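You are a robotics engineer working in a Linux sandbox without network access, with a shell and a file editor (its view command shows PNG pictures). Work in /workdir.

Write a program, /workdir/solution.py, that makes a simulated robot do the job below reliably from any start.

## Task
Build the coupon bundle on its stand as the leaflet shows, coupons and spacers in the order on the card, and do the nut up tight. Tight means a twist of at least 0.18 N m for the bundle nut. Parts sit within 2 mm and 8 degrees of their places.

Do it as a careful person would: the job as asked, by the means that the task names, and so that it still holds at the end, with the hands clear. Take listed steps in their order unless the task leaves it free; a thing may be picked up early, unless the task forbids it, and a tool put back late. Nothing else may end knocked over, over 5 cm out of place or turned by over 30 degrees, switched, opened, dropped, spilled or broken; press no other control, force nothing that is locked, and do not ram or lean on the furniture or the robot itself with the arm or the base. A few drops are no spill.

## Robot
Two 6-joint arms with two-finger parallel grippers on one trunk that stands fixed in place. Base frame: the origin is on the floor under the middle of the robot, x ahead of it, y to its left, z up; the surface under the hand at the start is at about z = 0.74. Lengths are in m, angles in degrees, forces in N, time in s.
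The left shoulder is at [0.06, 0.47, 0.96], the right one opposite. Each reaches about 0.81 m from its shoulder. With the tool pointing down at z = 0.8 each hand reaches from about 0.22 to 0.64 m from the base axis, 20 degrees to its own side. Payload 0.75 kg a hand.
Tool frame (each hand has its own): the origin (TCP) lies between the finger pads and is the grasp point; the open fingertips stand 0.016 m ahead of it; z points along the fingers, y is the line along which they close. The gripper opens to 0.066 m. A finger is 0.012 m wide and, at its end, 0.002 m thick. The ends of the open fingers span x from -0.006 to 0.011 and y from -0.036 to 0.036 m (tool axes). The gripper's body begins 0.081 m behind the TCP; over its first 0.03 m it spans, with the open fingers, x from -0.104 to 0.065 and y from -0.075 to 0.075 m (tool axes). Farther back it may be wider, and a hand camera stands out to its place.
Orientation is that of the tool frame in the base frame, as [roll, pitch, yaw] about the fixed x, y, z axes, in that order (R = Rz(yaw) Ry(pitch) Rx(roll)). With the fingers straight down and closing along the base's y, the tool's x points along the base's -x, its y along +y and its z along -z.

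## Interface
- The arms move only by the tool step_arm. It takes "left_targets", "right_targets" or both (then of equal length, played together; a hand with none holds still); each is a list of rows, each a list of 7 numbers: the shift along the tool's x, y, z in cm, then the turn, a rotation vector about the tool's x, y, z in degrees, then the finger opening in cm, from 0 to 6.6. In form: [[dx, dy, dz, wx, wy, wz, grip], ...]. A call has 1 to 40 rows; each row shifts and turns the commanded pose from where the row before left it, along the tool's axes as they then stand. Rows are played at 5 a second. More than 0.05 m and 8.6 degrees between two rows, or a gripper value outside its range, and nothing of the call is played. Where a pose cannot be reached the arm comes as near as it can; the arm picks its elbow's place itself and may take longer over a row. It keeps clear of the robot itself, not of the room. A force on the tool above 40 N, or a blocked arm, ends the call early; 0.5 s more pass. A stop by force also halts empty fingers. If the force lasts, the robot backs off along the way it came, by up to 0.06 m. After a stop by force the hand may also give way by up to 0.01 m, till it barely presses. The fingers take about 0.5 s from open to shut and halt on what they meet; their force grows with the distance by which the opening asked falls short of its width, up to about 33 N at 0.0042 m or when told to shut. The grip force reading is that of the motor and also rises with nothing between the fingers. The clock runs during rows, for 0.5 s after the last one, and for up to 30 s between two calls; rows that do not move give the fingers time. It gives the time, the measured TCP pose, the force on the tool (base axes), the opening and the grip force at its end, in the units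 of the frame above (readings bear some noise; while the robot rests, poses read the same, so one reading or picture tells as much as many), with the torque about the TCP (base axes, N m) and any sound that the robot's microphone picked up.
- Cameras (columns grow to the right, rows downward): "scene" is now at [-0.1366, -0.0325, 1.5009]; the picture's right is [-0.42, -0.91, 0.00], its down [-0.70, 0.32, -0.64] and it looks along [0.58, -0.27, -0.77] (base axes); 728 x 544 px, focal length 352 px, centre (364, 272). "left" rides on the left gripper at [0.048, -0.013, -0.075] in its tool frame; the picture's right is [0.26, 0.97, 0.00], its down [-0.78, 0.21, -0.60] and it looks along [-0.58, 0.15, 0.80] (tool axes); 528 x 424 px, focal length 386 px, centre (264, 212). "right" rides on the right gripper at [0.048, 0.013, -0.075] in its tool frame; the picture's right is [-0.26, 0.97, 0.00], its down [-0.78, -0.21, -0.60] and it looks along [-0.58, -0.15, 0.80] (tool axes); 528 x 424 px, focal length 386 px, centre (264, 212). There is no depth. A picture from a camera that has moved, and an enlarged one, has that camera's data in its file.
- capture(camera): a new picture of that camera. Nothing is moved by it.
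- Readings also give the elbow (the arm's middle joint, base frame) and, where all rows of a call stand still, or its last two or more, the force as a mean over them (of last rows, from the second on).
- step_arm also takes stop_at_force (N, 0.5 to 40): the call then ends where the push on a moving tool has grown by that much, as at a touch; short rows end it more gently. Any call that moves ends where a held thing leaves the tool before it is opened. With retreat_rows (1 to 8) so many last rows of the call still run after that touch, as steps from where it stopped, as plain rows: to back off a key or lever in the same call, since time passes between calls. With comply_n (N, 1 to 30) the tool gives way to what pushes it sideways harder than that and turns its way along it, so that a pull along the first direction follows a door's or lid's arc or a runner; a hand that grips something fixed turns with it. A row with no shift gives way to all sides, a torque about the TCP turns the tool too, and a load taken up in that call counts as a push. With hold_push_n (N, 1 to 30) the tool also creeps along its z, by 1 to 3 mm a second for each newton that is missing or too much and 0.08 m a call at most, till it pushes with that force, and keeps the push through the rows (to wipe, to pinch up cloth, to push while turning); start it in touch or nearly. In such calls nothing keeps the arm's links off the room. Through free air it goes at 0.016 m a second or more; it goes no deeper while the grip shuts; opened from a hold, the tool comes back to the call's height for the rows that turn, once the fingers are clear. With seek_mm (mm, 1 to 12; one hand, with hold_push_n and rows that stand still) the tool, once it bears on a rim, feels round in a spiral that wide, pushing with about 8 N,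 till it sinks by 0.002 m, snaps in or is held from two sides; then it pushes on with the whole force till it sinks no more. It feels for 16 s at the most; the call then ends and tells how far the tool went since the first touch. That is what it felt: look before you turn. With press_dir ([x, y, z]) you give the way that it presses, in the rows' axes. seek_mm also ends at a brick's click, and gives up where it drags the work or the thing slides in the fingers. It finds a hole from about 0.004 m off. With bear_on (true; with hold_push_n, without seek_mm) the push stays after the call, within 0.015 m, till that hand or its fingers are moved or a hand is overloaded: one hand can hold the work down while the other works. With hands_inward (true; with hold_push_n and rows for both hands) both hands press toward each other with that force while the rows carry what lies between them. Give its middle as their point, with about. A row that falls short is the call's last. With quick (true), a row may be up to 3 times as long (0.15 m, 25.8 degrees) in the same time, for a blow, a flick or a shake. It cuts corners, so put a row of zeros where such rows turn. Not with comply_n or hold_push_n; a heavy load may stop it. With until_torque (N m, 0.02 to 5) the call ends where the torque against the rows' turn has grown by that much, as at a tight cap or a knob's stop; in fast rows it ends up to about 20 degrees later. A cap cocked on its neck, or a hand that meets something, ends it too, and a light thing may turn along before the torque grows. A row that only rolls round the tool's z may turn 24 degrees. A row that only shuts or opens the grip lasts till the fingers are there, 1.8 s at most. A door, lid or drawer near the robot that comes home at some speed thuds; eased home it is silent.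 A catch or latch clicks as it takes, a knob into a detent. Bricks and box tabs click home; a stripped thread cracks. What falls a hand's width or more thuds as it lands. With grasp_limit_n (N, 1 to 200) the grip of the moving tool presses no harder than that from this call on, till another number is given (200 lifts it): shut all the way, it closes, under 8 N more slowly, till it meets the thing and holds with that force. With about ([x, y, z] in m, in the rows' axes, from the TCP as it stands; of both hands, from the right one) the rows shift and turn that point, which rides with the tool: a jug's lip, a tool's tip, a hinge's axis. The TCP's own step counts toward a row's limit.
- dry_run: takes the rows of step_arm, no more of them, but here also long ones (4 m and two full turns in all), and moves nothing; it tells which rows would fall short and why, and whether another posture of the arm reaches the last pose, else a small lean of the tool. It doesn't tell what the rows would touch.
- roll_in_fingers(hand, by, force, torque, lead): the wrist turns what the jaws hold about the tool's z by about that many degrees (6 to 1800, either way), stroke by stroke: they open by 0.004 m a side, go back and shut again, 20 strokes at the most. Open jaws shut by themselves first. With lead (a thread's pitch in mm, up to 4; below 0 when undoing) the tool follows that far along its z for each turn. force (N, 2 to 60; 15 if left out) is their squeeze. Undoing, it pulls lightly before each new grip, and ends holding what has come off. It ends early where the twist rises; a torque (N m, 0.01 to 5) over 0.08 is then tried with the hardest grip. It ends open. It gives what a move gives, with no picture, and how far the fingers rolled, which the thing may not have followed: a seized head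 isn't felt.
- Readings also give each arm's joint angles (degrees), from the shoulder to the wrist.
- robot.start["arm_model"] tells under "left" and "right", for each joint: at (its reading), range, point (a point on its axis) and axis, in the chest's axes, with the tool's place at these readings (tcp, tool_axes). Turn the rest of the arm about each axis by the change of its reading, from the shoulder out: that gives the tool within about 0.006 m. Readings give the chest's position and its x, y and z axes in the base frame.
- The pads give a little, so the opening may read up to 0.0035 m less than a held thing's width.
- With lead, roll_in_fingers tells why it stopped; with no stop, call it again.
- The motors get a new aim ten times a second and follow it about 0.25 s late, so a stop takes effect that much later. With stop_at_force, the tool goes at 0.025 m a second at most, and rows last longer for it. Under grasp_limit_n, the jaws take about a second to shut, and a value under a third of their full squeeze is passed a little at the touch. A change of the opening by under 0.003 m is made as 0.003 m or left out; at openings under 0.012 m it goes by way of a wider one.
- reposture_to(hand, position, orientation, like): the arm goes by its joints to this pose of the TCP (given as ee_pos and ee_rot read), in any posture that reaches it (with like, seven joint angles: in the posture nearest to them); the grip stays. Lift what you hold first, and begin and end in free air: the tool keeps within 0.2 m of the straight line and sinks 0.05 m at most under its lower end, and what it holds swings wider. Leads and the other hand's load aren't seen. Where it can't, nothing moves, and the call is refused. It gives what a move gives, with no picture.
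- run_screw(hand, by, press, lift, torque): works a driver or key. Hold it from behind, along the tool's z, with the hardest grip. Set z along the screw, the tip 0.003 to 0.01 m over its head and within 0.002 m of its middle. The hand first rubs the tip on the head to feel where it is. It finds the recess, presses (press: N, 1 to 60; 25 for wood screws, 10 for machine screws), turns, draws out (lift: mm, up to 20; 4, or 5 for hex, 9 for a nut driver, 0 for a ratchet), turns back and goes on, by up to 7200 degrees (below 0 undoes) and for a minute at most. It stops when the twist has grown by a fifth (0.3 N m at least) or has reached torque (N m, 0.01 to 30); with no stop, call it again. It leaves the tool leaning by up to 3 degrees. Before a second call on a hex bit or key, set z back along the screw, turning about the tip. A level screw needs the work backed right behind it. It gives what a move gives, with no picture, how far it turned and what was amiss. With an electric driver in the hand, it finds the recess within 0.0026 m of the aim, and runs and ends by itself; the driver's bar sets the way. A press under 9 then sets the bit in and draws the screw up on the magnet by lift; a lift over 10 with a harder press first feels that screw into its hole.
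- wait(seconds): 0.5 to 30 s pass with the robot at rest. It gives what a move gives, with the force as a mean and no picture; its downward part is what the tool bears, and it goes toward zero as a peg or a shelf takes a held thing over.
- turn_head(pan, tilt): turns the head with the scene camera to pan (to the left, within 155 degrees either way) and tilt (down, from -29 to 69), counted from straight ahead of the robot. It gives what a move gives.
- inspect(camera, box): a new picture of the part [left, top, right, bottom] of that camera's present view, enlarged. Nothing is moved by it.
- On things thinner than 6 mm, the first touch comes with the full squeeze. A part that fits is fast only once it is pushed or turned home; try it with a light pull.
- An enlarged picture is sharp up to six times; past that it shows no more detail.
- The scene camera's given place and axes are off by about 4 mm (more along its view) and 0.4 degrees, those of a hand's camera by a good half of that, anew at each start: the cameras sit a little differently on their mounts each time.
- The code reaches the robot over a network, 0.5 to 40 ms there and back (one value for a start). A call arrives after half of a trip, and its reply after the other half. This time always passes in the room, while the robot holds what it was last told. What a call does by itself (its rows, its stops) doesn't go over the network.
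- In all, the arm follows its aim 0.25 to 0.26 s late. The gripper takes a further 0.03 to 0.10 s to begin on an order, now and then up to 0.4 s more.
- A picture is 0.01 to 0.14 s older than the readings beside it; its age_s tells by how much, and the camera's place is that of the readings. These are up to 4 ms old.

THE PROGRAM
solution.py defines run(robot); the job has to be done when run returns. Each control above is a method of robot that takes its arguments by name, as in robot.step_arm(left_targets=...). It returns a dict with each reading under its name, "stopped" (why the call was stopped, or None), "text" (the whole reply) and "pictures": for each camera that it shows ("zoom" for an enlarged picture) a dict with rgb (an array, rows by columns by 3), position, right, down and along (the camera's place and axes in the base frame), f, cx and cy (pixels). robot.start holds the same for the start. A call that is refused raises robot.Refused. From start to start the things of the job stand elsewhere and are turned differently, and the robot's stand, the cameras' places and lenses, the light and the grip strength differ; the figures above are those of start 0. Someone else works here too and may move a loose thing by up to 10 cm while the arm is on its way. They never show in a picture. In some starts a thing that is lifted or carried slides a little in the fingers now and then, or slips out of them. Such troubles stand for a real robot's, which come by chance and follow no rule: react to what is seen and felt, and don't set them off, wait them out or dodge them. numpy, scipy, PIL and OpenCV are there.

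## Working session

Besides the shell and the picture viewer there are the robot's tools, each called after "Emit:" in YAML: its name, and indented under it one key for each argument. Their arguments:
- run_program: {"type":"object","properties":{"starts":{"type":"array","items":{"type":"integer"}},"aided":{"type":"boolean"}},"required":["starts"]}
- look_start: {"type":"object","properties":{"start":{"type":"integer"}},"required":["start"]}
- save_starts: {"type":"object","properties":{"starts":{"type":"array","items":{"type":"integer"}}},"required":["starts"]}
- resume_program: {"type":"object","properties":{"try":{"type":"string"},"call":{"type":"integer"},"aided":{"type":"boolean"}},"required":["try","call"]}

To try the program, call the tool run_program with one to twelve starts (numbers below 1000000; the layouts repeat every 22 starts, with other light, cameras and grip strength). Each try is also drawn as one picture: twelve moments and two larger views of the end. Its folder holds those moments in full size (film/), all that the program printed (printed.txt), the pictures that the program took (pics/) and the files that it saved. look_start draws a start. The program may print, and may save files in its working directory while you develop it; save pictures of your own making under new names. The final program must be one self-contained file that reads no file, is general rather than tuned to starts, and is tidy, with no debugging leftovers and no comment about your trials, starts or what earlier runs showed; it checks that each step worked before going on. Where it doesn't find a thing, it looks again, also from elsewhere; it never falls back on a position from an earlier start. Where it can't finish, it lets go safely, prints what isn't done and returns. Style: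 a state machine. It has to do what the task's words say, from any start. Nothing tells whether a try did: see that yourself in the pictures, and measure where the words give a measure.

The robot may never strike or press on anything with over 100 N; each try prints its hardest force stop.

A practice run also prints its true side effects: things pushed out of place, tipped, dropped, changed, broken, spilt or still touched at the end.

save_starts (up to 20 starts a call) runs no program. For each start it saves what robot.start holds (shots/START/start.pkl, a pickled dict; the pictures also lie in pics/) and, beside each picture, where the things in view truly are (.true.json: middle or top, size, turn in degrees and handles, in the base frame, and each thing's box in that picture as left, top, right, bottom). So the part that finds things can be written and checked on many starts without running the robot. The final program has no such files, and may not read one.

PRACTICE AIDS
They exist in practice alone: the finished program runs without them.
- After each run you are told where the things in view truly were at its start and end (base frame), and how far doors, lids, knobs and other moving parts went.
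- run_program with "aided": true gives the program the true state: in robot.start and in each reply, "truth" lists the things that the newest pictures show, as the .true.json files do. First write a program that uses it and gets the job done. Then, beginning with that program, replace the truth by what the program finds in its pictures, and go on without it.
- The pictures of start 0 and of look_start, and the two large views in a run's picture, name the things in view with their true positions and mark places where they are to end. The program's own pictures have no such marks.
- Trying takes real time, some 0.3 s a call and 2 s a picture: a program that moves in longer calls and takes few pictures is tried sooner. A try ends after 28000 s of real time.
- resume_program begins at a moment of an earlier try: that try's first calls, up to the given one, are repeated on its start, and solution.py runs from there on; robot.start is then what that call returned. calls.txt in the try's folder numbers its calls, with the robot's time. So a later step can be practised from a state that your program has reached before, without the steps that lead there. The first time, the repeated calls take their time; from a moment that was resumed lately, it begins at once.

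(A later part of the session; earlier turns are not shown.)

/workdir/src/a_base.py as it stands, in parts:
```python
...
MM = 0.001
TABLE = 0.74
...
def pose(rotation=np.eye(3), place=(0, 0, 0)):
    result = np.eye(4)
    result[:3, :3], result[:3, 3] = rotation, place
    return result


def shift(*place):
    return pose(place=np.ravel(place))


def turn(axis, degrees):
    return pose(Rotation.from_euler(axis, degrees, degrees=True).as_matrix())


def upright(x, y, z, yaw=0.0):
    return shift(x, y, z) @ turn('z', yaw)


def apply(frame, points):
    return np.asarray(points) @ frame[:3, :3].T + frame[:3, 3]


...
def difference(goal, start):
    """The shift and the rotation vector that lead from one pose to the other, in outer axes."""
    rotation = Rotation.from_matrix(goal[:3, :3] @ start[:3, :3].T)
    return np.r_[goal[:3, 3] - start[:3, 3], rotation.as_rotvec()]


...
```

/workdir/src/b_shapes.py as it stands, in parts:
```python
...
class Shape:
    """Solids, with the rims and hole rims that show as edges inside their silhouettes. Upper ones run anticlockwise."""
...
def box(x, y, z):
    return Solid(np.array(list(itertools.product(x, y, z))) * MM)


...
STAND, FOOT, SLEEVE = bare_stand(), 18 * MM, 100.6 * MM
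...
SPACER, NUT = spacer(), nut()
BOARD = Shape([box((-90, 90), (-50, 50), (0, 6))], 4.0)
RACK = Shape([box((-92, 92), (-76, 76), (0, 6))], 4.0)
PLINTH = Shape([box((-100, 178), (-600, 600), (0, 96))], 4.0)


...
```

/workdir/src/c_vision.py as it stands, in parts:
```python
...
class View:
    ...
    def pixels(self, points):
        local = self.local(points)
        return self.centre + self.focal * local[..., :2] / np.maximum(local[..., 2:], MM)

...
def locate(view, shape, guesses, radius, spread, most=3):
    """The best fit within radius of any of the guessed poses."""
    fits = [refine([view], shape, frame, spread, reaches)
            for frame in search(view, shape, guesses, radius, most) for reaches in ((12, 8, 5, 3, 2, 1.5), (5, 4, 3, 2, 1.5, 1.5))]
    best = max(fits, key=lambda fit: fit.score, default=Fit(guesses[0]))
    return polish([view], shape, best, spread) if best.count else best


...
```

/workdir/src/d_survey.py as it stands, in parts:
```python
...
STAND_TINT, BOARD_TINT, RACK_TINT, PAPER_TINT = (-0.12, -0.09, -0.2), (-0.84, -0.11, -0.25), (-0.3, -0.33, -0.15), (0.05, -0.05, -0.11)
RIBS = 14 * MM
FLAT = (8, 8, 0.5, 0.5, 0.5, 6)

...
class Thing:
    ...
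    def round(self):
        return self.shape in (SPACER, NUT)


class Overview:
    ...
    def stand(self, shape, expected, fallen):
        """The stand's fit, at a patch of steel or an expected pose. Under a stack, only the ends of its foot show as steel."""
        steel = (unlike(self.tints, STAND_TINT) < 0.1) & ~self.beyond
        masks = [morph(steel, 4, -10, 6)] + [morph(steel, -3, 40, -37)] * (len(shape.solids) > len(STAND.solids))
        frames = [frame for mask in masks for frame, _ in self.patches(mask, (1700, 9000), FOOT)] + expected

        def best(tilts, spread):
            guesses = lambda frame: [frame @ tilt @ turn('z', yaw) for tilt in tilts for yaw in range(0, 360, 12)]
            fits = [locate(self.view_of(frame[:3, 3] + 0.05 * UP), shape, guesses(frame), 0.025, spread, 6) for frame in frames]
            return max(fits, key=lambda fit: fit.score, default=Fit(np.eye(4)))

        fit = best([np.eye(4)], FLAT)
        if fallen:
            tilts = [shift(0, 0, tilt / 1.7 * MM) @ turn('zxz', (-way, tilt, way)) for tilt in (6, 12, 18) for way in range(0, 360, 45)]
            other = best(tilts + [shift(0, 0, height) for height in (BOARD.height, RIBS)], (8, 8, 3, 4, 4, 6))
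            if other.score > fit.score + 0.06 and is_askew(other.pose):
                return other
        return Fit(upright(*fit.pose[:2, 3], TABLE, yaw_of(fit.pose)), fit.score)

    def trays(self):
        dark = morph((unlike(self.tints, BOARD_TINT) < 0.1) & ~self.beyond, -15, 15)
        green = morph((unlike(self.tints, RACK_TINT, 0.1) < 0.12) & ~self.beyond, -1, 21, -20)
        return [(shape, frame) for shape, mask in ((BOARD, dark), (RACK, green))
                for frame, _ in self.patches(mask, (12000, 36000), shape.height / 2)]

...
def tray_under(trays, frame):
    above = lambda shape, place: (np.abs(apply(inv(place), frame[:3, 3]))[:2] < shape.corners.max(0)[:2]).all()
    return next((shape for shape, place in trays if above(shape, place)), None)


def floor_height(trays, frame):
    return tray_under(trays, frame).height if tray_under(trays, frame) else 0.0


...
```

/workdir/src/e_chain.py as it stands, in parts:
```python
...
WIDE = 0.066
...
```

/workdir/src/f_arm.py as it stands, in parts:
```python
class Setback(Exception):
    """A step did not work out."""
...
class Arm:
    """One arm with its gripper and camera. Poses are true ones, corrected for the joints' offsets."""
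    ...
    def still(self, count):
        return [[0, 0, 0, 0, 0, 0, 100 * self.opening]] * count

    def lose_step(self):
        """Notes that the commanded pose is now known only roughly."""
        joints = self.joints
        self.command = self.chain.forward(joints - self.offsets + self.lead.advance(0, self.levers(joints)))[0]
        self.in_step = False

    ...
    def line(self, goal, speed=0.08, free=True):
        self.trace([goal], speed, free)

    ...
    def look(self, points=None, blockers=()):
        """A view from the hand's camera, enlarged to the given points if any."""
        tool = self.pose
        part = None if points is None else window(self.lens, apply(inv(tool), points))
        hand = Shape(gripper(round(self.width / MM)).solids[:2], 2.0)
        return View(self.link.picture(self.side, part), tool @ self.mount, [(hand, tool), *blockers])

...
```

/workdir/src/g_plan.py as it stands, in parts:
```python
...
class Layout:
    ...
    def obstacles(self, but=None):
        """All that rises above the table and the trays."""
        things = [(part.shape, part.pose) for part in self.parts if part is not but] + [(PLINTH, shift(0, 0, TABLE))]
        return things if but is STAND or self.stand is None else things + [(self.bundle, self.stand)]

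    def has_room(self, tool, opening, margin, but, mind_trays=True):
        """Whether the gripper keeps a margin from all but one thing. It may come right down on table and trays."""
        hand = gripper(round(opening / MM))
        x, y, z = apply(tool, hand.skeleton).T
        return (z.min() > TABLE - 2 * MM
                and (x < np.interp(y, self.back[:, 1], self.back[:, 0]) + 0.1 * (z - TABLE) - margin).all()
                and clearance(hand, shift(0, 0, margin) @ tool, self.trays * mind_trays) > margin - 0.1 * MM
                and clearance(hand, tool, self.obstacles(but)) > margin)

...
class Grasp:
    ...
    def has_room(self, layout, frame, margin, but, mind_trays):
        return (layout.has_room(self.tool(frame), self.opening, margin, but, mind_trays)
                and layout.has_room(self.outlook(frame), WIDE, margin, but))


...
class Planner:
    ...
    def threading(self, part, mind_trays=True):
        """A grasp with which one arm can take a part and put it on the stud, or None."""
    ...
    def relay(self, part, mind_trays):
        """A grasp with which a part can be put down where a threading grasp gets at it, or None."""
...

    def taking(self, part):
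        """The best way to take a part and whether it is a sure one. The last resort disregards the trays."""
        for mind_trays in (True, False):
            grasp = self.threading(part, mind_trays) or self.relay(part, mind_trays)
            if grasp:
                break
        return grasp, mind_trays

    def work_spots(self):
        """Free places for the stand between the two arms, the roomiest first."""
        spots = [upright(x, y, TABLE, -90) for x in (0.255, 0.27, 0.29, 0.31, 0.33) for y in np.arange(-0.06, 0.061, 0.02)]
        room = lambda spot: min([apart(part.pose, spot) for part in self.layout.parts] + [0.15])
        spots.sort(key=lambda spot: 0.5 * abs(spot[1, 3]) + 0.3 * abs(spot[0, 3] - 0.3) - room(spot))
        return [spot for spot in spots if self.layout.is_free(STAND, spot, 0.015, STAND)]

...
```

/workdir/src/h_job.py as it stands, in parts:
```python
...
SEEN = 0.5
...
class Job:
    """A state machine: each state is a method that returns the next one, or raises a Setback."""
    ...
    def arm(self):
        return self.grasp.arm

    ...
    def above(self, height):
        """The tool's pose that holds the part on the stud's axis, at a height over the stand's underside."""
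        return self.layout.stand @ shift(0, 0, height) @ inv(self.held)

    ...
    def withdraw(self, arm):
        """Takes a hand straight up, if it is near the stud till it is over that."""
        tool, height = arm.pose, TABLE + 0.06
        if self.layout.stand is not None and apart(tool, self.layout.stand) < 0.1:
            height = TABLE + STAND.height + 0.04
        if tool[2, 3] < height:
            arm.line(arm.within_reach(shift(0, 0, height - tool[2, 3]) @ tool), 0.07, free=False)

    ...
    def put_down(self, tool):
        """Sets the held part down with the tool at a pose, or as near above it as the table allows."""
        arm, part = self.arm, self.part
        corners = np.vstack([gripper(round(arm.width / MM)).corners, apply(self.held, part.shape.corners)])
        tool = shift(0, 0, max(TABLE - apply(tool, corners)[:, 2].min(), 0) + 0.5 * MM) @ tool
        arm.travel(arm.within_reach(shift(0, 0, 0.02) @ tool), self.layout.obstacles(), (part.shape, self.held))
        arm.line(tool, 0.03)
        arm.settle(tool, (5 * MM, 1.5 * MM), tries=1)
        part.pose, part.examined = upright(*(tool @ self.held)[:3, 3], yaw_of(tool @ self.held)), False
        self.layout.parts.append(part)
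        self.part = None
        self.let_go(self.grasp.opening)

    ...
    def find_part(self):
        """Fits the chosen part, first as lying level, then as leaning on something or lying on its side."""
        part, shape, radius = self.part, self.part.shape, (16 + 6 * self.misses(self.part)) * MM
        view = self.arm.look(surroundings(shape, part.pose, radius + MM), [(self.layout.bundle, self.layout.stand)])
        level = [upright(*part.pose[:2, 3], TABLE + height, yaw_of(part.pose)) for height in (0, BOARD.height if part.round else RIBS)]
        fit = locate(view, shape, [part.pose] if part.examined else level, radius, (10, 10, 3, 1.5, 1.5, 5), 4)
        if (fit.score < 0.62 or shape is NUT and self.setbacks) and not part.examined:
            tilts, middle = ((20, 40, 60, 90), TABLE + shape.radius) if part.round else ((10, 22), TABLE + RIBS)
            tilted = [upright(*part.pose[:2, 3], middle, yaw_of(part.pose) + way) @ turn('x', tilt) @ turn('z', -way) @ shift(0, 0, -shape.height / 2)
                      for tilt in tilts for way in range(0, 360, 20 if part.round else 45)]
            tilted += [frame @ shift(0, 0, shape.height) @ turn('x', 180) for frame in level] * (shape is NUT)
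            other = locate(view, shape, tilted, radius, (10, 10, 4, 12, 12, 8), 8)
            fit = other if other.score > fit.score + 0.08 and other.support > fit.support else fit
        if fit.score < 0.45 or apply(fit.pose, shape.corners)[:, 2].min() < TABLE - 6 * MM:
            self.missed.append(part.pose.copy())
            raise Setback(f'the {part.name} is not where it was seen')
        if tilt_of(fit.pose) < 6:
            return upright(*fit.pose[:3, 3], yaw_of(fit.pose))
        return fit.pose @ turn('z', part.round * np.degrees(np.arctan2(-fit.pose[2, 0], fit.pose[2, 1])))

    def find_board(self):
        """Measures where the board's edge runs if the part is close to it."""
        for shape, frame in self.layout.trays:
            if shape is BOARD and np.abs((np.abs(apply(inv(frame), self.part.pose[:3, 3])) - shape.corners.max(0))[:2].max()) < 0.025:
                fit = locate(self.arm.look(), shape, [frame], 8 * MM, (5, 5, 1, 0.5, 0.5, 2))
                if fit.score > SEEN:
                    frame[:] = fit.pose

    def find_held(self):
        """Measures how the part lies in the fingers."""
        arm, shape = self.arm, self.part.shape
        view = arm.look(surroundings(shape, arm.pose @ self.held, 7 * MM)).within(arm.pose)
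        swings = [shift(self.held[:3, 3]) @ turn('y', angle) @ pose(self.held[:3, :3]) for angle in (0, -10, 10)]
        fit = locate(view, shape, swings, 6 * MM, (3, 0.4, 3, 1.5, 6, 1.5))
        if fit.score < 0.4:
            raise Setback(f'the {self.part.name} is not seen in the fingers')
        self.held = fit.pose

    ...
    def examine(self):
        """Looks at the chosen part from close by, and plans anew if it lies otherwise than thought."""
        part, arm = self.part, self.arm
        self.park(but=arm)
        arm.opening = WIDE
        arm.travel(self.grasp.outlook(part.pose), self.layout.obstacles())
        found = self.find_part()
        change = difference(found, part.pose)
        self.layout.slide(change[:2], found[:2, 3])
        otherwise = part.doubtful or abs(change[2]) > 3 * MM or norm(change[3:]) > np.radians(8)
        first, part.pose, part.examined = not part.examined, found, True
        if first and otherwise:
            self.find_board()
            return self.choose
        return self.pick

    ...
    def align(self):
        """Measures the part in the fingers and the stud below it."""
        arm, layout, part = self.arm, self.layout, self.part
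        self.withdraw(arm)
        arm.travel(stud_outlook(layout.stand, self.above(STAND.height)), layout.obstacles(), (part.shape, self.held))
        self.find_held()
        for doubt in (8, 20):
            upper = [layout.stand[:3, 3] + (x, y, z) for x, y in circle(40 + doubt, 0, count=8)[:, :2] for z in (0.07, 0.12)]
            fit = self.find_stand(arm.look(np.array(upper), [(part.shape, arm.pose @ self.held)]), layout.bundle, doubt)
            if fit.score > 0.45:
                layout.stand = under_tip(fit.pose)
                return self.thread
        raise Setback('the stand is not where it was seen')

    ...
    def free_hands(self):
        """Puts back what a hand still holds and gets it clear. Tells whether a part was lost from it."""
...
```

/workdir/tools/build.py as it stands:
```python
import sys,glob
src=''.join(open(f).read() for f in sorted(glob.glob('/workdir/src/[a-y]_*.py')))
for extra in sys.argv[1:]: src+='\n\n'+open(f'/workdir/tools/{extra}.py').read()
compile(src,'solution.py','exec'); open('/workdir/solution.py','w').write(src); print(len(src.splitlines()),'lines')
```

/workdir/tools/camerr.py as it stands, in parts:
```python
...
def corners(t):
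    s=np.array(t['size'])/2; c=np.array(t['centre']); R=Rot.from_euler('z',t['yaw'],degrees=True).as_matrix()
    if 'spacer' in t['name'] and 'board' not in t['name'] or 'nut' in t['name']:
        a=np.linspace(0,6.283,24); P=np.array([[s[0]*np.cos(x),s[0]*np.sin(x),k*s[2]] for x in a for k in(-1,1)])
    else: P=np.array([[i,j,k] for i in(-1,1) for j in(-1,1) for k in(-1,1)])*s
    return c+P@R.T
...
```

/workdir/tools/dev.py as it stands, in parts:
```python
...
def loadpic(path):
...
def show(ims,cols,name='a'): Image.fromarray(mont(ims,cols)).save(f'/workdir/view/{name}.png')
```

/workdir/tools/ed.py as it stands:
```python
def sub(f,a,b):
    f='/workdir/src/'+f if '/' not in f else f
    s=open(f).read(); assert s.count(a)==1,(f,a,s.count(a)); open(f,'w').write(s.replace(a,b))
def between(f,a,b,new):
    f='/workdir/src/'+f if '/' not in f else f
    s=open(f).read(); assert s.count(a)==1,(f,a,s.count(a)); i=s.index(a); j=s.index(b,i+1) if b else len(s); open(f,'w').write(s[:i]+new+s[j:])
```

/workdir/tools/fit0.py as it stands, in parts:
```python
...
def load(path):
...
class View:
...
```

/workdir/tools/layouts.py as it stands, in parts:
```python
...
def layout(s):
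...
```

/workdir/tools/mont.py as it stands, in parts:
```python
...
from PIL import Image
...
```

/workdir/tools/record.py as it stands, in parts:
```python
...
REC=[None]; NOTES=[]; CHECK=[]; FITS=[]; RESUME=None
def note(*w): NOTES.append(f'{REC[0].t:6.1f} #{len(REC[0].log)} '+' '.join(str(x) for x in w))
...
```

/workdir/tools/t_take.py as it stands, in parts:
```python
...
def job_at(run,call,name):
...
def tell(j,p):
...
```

```bash
cd /workdir; cat > /tmp/a.py <<'E'
exec(open('/workdir/tools/dev.py').read())
ims=[]
for s in range(22):
    for c in ('left','right'):
        d=json.load(open(f'shots/{s}/pics/000_{c}.true.json'))
        L=d if isinstance(d,list) else d.get('things',d)
        n=[e['name'] for e in L if 'box' in e and ('coupon' in e['name'] or 'plate' in e['name'])]
        if len(n)>4: print(s,c,len(n),set(e['name'] for e in L if 'coupon' not in e['name']))
E
python3 /tmp/a.py | cut -c1-220
```

```text
0 left 9 {'end plate', 'spacer board', 'bundle nut', 'brass spacer', 'plastic spacer', 'steel spacer'}
1 left 9 {'end plate', 'brass spacer', 'plastic spacer', 'steel spacer'}
2 left 7 {'end plate', 'brass spacer', 'plastic spacer', 'steel spacer'}
3 left 8 {'end plate', 'spacer board', 'bundle nut', 'ribbed board', 'brass spacer', 'plastic spacer', 'steel spacer'}
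4 left 9 {'end plate', 'bundle nut', 'brass spacer', 'plastic spacer', 'steel spacer'}
5 left 8 {'end plate', 'bundle nut', 'ribbed board', 'brass spacer', 'plastic spacer', 'steel spacer'}
6 left 8 {'end plate', 'spacer board', 'bundle nut', 'brass spacer', 'plastic spacer', 'steel spacer'}
7 left 9 {'end plate', 'bundle nut', 'brass spacer', 'plastic spacer', 'steel spacer'}
8 left 9 {'end plate', 'bundle nut', 'ribbed board', 'brass spacer', 'plastic spacer', 'steel spacer'}
9 left 8 {'end plate', 'brass spacer', 'plastic spacer', 'steel spacer'}
10 left 8 {'end plate', 'spacer board', 'bundle nut', 'ribbed board', 'brass spacer', 'plastic spacer', 'steel spacer'}
11 left 8 {'end plate', 'brass spacer', 'plastic spacer', 'steel spacer'}
12 left 8 {'end plate', 'brass spacer', 'plastic spacer', 'steel spacer'}
13 left 8 {'end plate', 'bundle nut', 'brass spacer', 'plastic spacer', 'steel spacer'}
14 left 8 {'end plate', 'brass spacer', 'plastic spacer', 'steel spacer'}
15 left 8 {'end plate', 'bundle nut', 'ribbed board', 'brass spacer', 'plastic spacer', 'steel spacer'}
16 left 9 {'end plate', 'brass spacer', 'plastic spacer', 'steel spacer'}
17 left 9 {'end plate', 'brass spacer', 'plastic spacer', 'steel spacer'}
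18 left 8 {'end plate', 'bundle nut', 'brass spacer', 'plastic spacer', 'steel spacer'}
19 left 8 {'end plate', 'bundle nut', 'brass spacer', 'plastic spacer', 'steel spacer'}
20 left 8 {'end plate', 'bundle nut', 'brass spacer', 'plastic spacer', 'steel spacer'}
21 left 8 {'end plate', 'bundle nut', 'brass spacer', 'plastic spacer', 'steel spacer'}
```

```bash
cd /workdir; cat > /tmp/a.py <<'E'
exec(open('/workdir/tools/dev.py').read())
ims=[]
for s in (3,5,8,10,15,1):
    d=json.load(open(f'shots/{s}/pics/000_left.true.json'))
    L=d if isinstance(d,list) else d.get('things',d)
    print([e for e in L if 'ribbed' in e['name']])
    ims.append(np.array(Image.open(f'shots/{s}/pics/000_left.png').convert('RGB')))
show(ims,3)
E
python3 /tmp/a.py | cut -c1-220
```

```text
[{'name': 'ribbed board', 'centre': [0.559, 0.333, 0.747], 'size': [0.184, 0.152, 0.014], 'yaw': -53.0, 'tilt': 0, 'foot_top_z': [0.74, 0.754], 'box': [21, 0, 262, 197]}]
[{'name': 'ribbed board', 'centre': [0.478, 0.292, 0.747], 'size': [0.184, 0.152, 0.014], 'yaw': -84.0, 'tilt': 0, 'foot_top_z': [0.74, 0.754], 'box': [150, 29, 365, 208]}]
[{'name': 'ribbed board', 'centre': [0.47, 0.246, 0.747], 'size': [0.184, 0.152, 0.014], 'yaw': -101.0, 'tilt': 0, 'foot_top_z': [0.74, 0.754], 'box': [189, 11, 447, 233]}]
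[{'name': 'ribbed board', 'centre': [0.501, 0.117, 0.747], 'size': [0.184, 0.152, 0.014], 'yaw': -94.0, 'tilt': 0, 'foot_top_z': [0.74, 0.754], 'box': [63, 23, 281, 220]}]
[{'name': 'ribbed board', 'centre': [0.409, 0.294, 0.747], 'size': [0.184, 0.152, 0.014], 'yaw': -119.0, 'tilt': 0, 'foot_top_z': [0.74, 0.754], 'box': [100, 0, 352, 203]}]
[]
```

View /workdir/view/a.png

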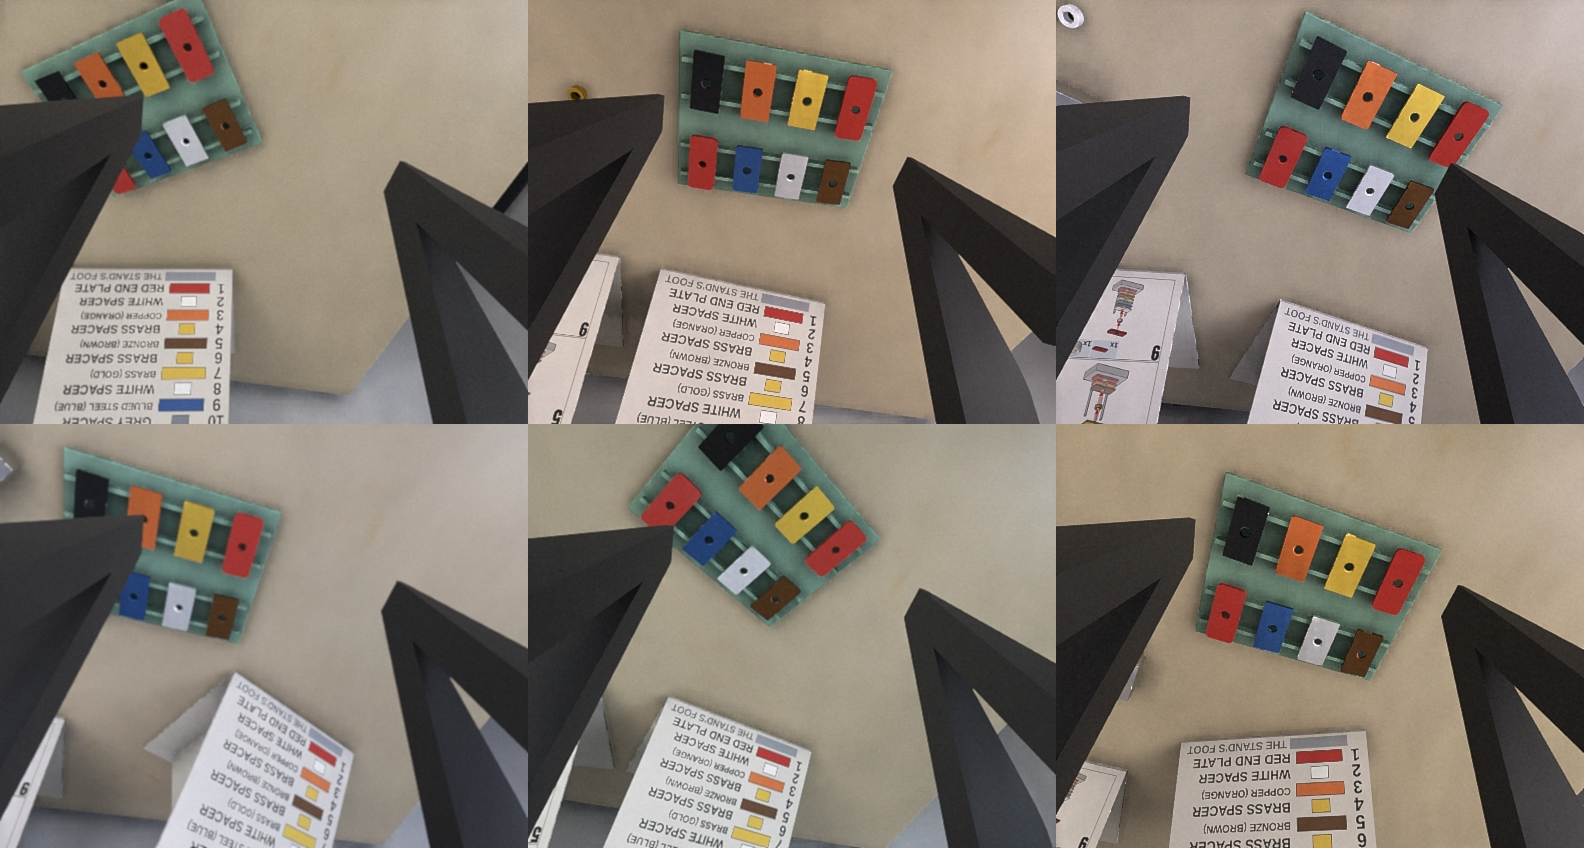

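```bash
cd /workdir; cat > /tmp/a.py <<'E'
exec(open('/workdir/tools/dev.py').read())
ims=[]
for s in (5,8,1):
    d=json.load(open(f'shots/{s}/pics/000_left.true.json'))
    L=d if isinstance(d,list) else d.get('things',d)
    ps=[e for e in L if ('coupon' in e['name'] or 'plate' in e['name']) and 'stand' not in e['name']]
    c=np.mean([e['centre'] for e in ps],0); yaw=np.median([e['yaw'] for e in ps])+90
    v=View(loadpic(f'shots/{s}/pics/000_left.png'))
    g=upright(*c[:2],TABLE,yaw)
    gs=[g@shift(0,0,z)@turn('xyz',(a,b,cc)) for a in(-4,0,4) for b in (-4,0,4) for cc in (-4,0,4) for z in(-.01,0,.01)]
    f=locate(v,RACK,gs,.04,(20,20,20,5,5,5),6); print(f.score,difference(f.pose,g))
    X,Y=np.meshgrid(np.arange(-100,100,.25),np.arange(-85,85,.25))
    P=apply(f.pose,np.dstack([X,Y,0*X+14])*MM); U=v.pixels(P).astype(np.float32)
    im=cv2.remap(v.rgb,U,None,cv2.INTER_CUBIC).copy()
    for y in range(-80,81,10): cv2.line(im,(0,int((y+85)*4)),(25,int((y+85)*4)),(255,255,0),1); cv2.putText(im,str(y),(26,int((y+85)*4)+4),0,.35,(255,255,0))
    for x in range(-90,91,10): cv2.line(im,(int((x+100)*4),0),(int((x+100)*4),20),(255,255,0),1)
    ims.append(im)
show(ims[:2],2)
E
python3 /tmp/a.py | cut -c1-220
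```

```text
0.709315699824565 [-0.001 -0.006 -0.009 -0.002  0.03  -0.033]
0.7060963456200013 [-0.002  0.002  0.001 -0.01  -0.015  0.031]
0.719066662630677 [ 0.012  0.015  0.003  0.047 -0.025  0.009]
```

View /workdir/view/a.png

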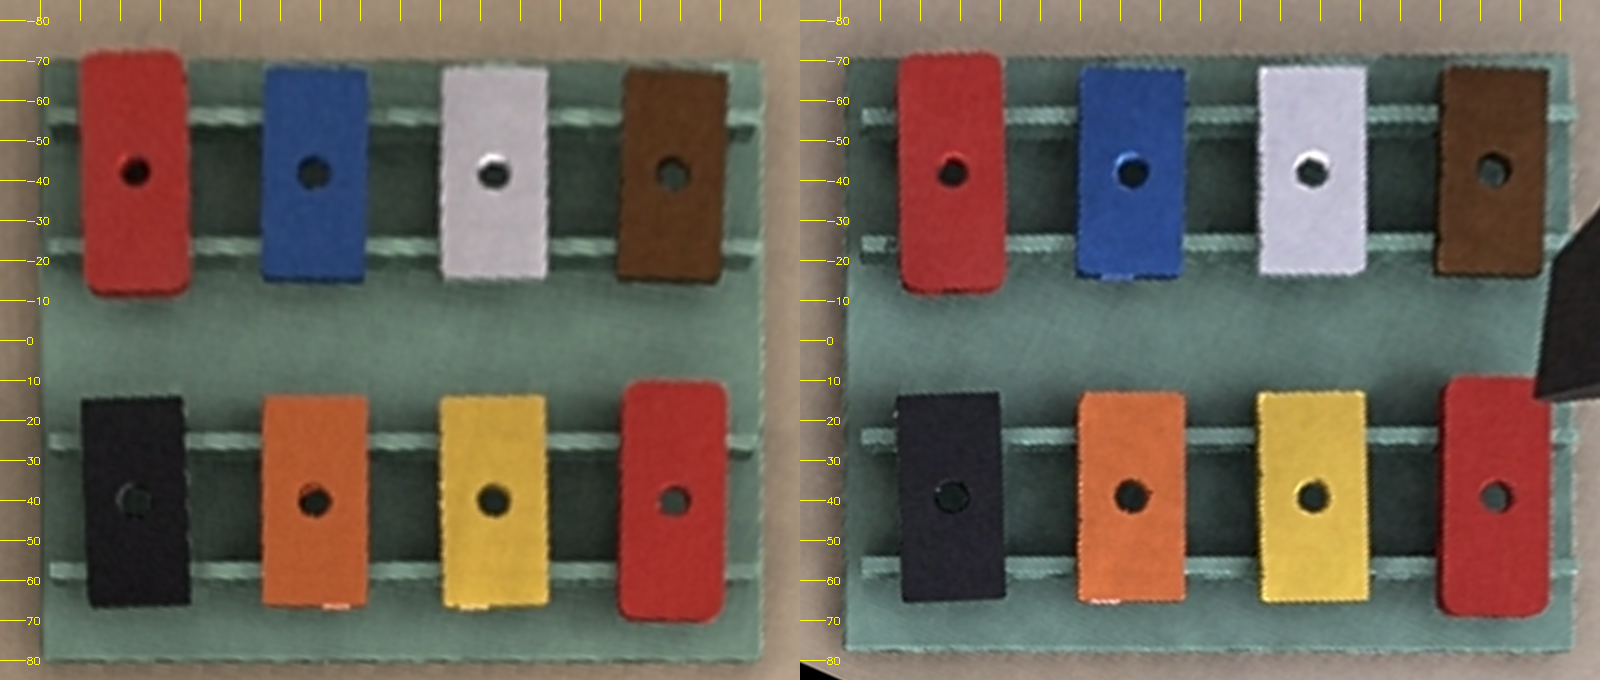

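```bash
cd /workdir; cat > /tmp/e.py <<'E'
exec(open('/workdir/tools/ed.py').read())
sub('b_shapes.py',"""BOARD = Shape([box((-90, 90), (-50, 50), (0, 6))], 4.0)
RACK = Shape([box((-92, 92), (-76, 76), (0, 6))], 4.0)
""","""BOARD = Shape([box((-90, 90), (-50, 50), (0, 6))], 4.0)
RACK = Shape([box((-92, 92), (-76, 76), (0, 6))] + [box((-88, 88), (y - 1.5, y + 1.5), (6, 14)) for y in (-56, -24, 24, 56)], 4.0)
TRAY, RIBS = BOARD.height, RACK.height
""")
sub('d_survey.py',"RIBS = 14 * MM\n","")
sub('d_survey.py',"for height in (BOARD.height, RIBS)]","for height in (TRAY, RIBS)]")
sub('d_survey.py',"(12000, 36000), shape.height / 2)]","(12000, 36000), TRAY / 2)]")
sub('d_survey.py',"    return tray_under(trays, frame).height if tray_under(trays, frame) else 0.0","    return TRAY if tray_under(trays, frame) else 0.0")
sub('h_job.py',"(0, BOARD.height if part.round else RIBS)]","(0, TRAY if part.round else RIBS)]")
# slack on trays
sub('g_plan.py','''    def has_room(self, tool, opening, margin, but, mind_trays=True):
        """Whether the gripper keeps a margin from all but one thing. It may come right down on table and trays."""''','''    def has_room(self, tool, opening, margin, but, slack=0.0):
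        """Whether the gripper keeps a margin from all but one thing. It may come right down on table and trays, or by some slack farther."""''')
sub('g_plan.py',"self.trays * mind_trays) > margin - 0.1 * MM","self.trays) > margin - slack - 0.1 * MM")
s=open('src/g_plan.py').read()
s=s.replace("mind_trays=True","slack=0.0").replace("mind_trays","slack")
open('src/g_plan.py','w').write(s)
between('g_plan.py','    def taking(self, part):','    def work_spots','''    def taking(self, part):
        """The best way to take a part and whether it is a sure one. The last resort disregards the trays."""
        for slack in (0.0, 3 * MM, np.inf):
            grasp = self.threading(part, slack) or self.relay(part, slack)
            if grasp:
                break
        return grasp, slack == 0

''')
sub('h_job.py',"self.layout.obstacles(), (part.shape, self.held))","self.layout.obstacles() + self.layout.trays, (part.shape, self.held))")
sub('h_job.py',"self.above(STAND.height)), layout.obstacles(), (part.shape, self.held))","self.above(STAND.height)), layout.obstacles() + layout.trays, (part.shape, self.held))")
sub('h_job.py',"tool, height = arm.pose, TABLE + 0.06","tool, height = arm.pose, TABLE + (0.06 if self.held is None else 0.045)")
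between('h_job.py','    def find_board(self):','    def find_held','''    def find_tray(self):
        """Measures where a tray's edges and ribs run if the part is close to them."""
        for shape, frame in self.layout.trays:
            outside = (np.abs(apply(inv(frame), self.part.pose[:3, 3])) - shape.corners.max(0))[:2].max()
            if outside < 0.025 and (shape is RACK or outside > -0.025):
                fit = locate(self.arm.look(), shape, [frame], 8 * MM, (5, 5, 1, 0.5, 0.5, 2))
                if fit.score > SEEN:
                    frame[:] = fit.pose

''')
sub('h_job.py',"self.find_board()","self.find_tray()")
E
python3 /tmp/e.py
cat > tools/drops.py <<'E'
DROP=dict(p=0.6,ps=0.3,rng=None,armed=None,done=set(),job=None)
MOST_SETBACKS=5
def _rng():
    if DROP['rng'] is None: DROP['rng']=np.random.default_rng(int(abs(sum(REC[0].start['left_joint angles'])+sum(REC[0].start['right_joint angles']))*1000)+SEED)
    return DROP['rng']
SEED=0
_travel=Arm.travel
def travel(s,goal,obstacles,load=None,speed=0.2):
    j=sys._getframe(1).f_locals.get('self')
    if load and sys._getframe(2).f_code.co_name!='free_hands':
        key=(j.wanted,len(j.layout.stack),len(j.order))
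        if key not in DROP['done'] and _rng().random()<(0.9 if j.wanted=='nut' else DROP['p']): DROP['armed']=_rng().random(); DROP['done'].add(key)
    try: _travel(s,goal,obstacles,load,speed)
    finally: DROP['armed']=None
Arm.travel=travel
_carry=Job.carry_stand
def carry_stand(s,goal):
    if 'stand' not in DROP['done'] and _rng().random()<DROP['ps']: DROP['armed']=_rng().random(); DROP['done'].add('stand')
    _carry(s,goal)
Job.carry_stand=carry_stand
_play=Arm.play
def play(s,rows,**limits):
    if DROP['armed'] is not None:
        share=DROP['armed']; k=int(share*len(rows)); DROP['armed']=None
        rows=[list(r) for r in rows[:k+2]]
        for r in rows[k:]: r[6]=100*min(s.width+0.007,WIDE)
        _play(s,rows); _play(s,s.still(4)); s.lose_step(); note('DROP',round(share,2),s.pose[:3,3].round(3).tolist()); raise Setback('dropped')
    return _play(s,rows,**limits)
Arm.play=play
_give=Job.give_up
def give_up(s):
    if s.ready and s.wanted!='nut' and len(s.order)>12:
        note('LOST',s.wanted); print('LOST',s.wanted); s.order.pop(len(s.layout.stack)); s.setbacks=[]; s.planner.whim=0
        with contextlib.suppress(Setback): s.free_hands()
        s.part=None
        return s.survey
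    return _give(s)
Job.give_up=give_up
import builtins
def print(*a):
    if 'dropped' not in str(a[0]): builtins.print(*a)
E
cat > /tmp/t.py <<'E'
exec(open('/workdir/tools/t_take.py').read().split("if sys.argv[0].endswith('t_take")[0])
for run in ('030_start55','030_start70','030_start88'):
    j=job_at(run,0,'choose')
    for p in j.layout.parts:
        if not p.round: tell(j,p)
E
python3 /tmp/t.py
```

```text
red end plate [0.429 0.372 0.754] tilt 0 left True lean 10 tool tilt 10 cost 1.6 0.3 s
red end plate [0.454 0.219 0.754] tilt 0 left True lean 10 tool tilt 10 cost 1.4 0.1 s
orange coupon [0.396 0.29  0.754] tilt 0 left True lean 10 tool tilt 10 cost 1.5 0.2 s
brown coupon [0.503 0.342 0.754] tilt 0 left True lean -10 tool tilt 10 cost 2.6 0.2 s
gold coupon [0.412 0.331 0.754] tilt 0 left True lean 10 tool tilt 10 cost 1.7 0.2 s
blue coupon [0.47  0.26  0.754] tilt 0 left True lean 10 tool tilt 10 cost 1.5 0.2 s
black coupon [0.379 0.249 0.754] tilt 0 left True lean -10 tool tilt 10 cost 2.5 0.2 s
silver coupon [0.486 0.301 0.754] tilt 1 left True lean 10 tool tilt 10 cost 1.6 0.1 s
red end plate [0.497 0.299 0.754] tilt 0 left True lean 10 tool tilt 10 cost 1.0 0.1 s
red end plate [0.59  0.176 0.754] tilt 0 left True lean 10 tool tilt 10 cost 2.3 0.1 s
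orange coupon [0.506 0.212 0.754] tilt 0 left True lean 10 tool tilt 10 cost 0.9 0.1 s
brown coupon [0.577 0.307 0.754] tilt 0 left True lean 10 tool tilt 10 cost 2.4 0.1 s
gold coupon [0.501 0.256 0.754] tilt 0 left True lean 10 tool tilt 10 cost 1.0 0.1 s
blue coupon [0.586 0.22  0.754] tilt 0 left True lean 10 tool tilt 10 cost 1.1 0.1 s
black coupon [0.511 0.168 0.754] tilt 0 left True lean -10 tool tilt 10 cost 3.1 0.1 s
silver coupon [0.581 0.263 0.754] tilt 0 left True lean 10 tool tilt 10 cost 1.0 0.1 s
red end plate [0.472 0.126 0.754] tilt 0 left True lean 10 tool tilt 10 cost 1.1 0.2 s
red end plate [ 0.502 -0.026  0.754] tilt 0 right True lean 20 tool tilt 20 cost 1.9 0.1 s
orange coupon [0.442 0.042 0.754] tilt 0 left True lean 10 tool tilt 10 cost 1.0 0.1 s
brown coupon [0.547 0.099 0.754] tilt 0 left True lean -20 tool tilt 20 cost 6.4 0.1 s
gold coupon [0.457 0.084 0.754] tilt 1 left True lean 10 tool tilt 10 cost 1.1 0.2 s
blue coupon [0.518 0.016 0.754] tilt 1 right True lean 30 tool tilt 30 cost 3.7 0.1 s
black coupon [0.427 0.001 0.754] tilt 0 left True lean -10 tool tilt 10 cost 4.4 0.2 s
silver coupon [0.532 0.057 0.754] tilt 1 right True lean 40 tool tilt 41 cost 5.6 0.1 s
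```

```bash
cd /workdir; python3 tools/build.py record drops
```

```text
1964 lines
```

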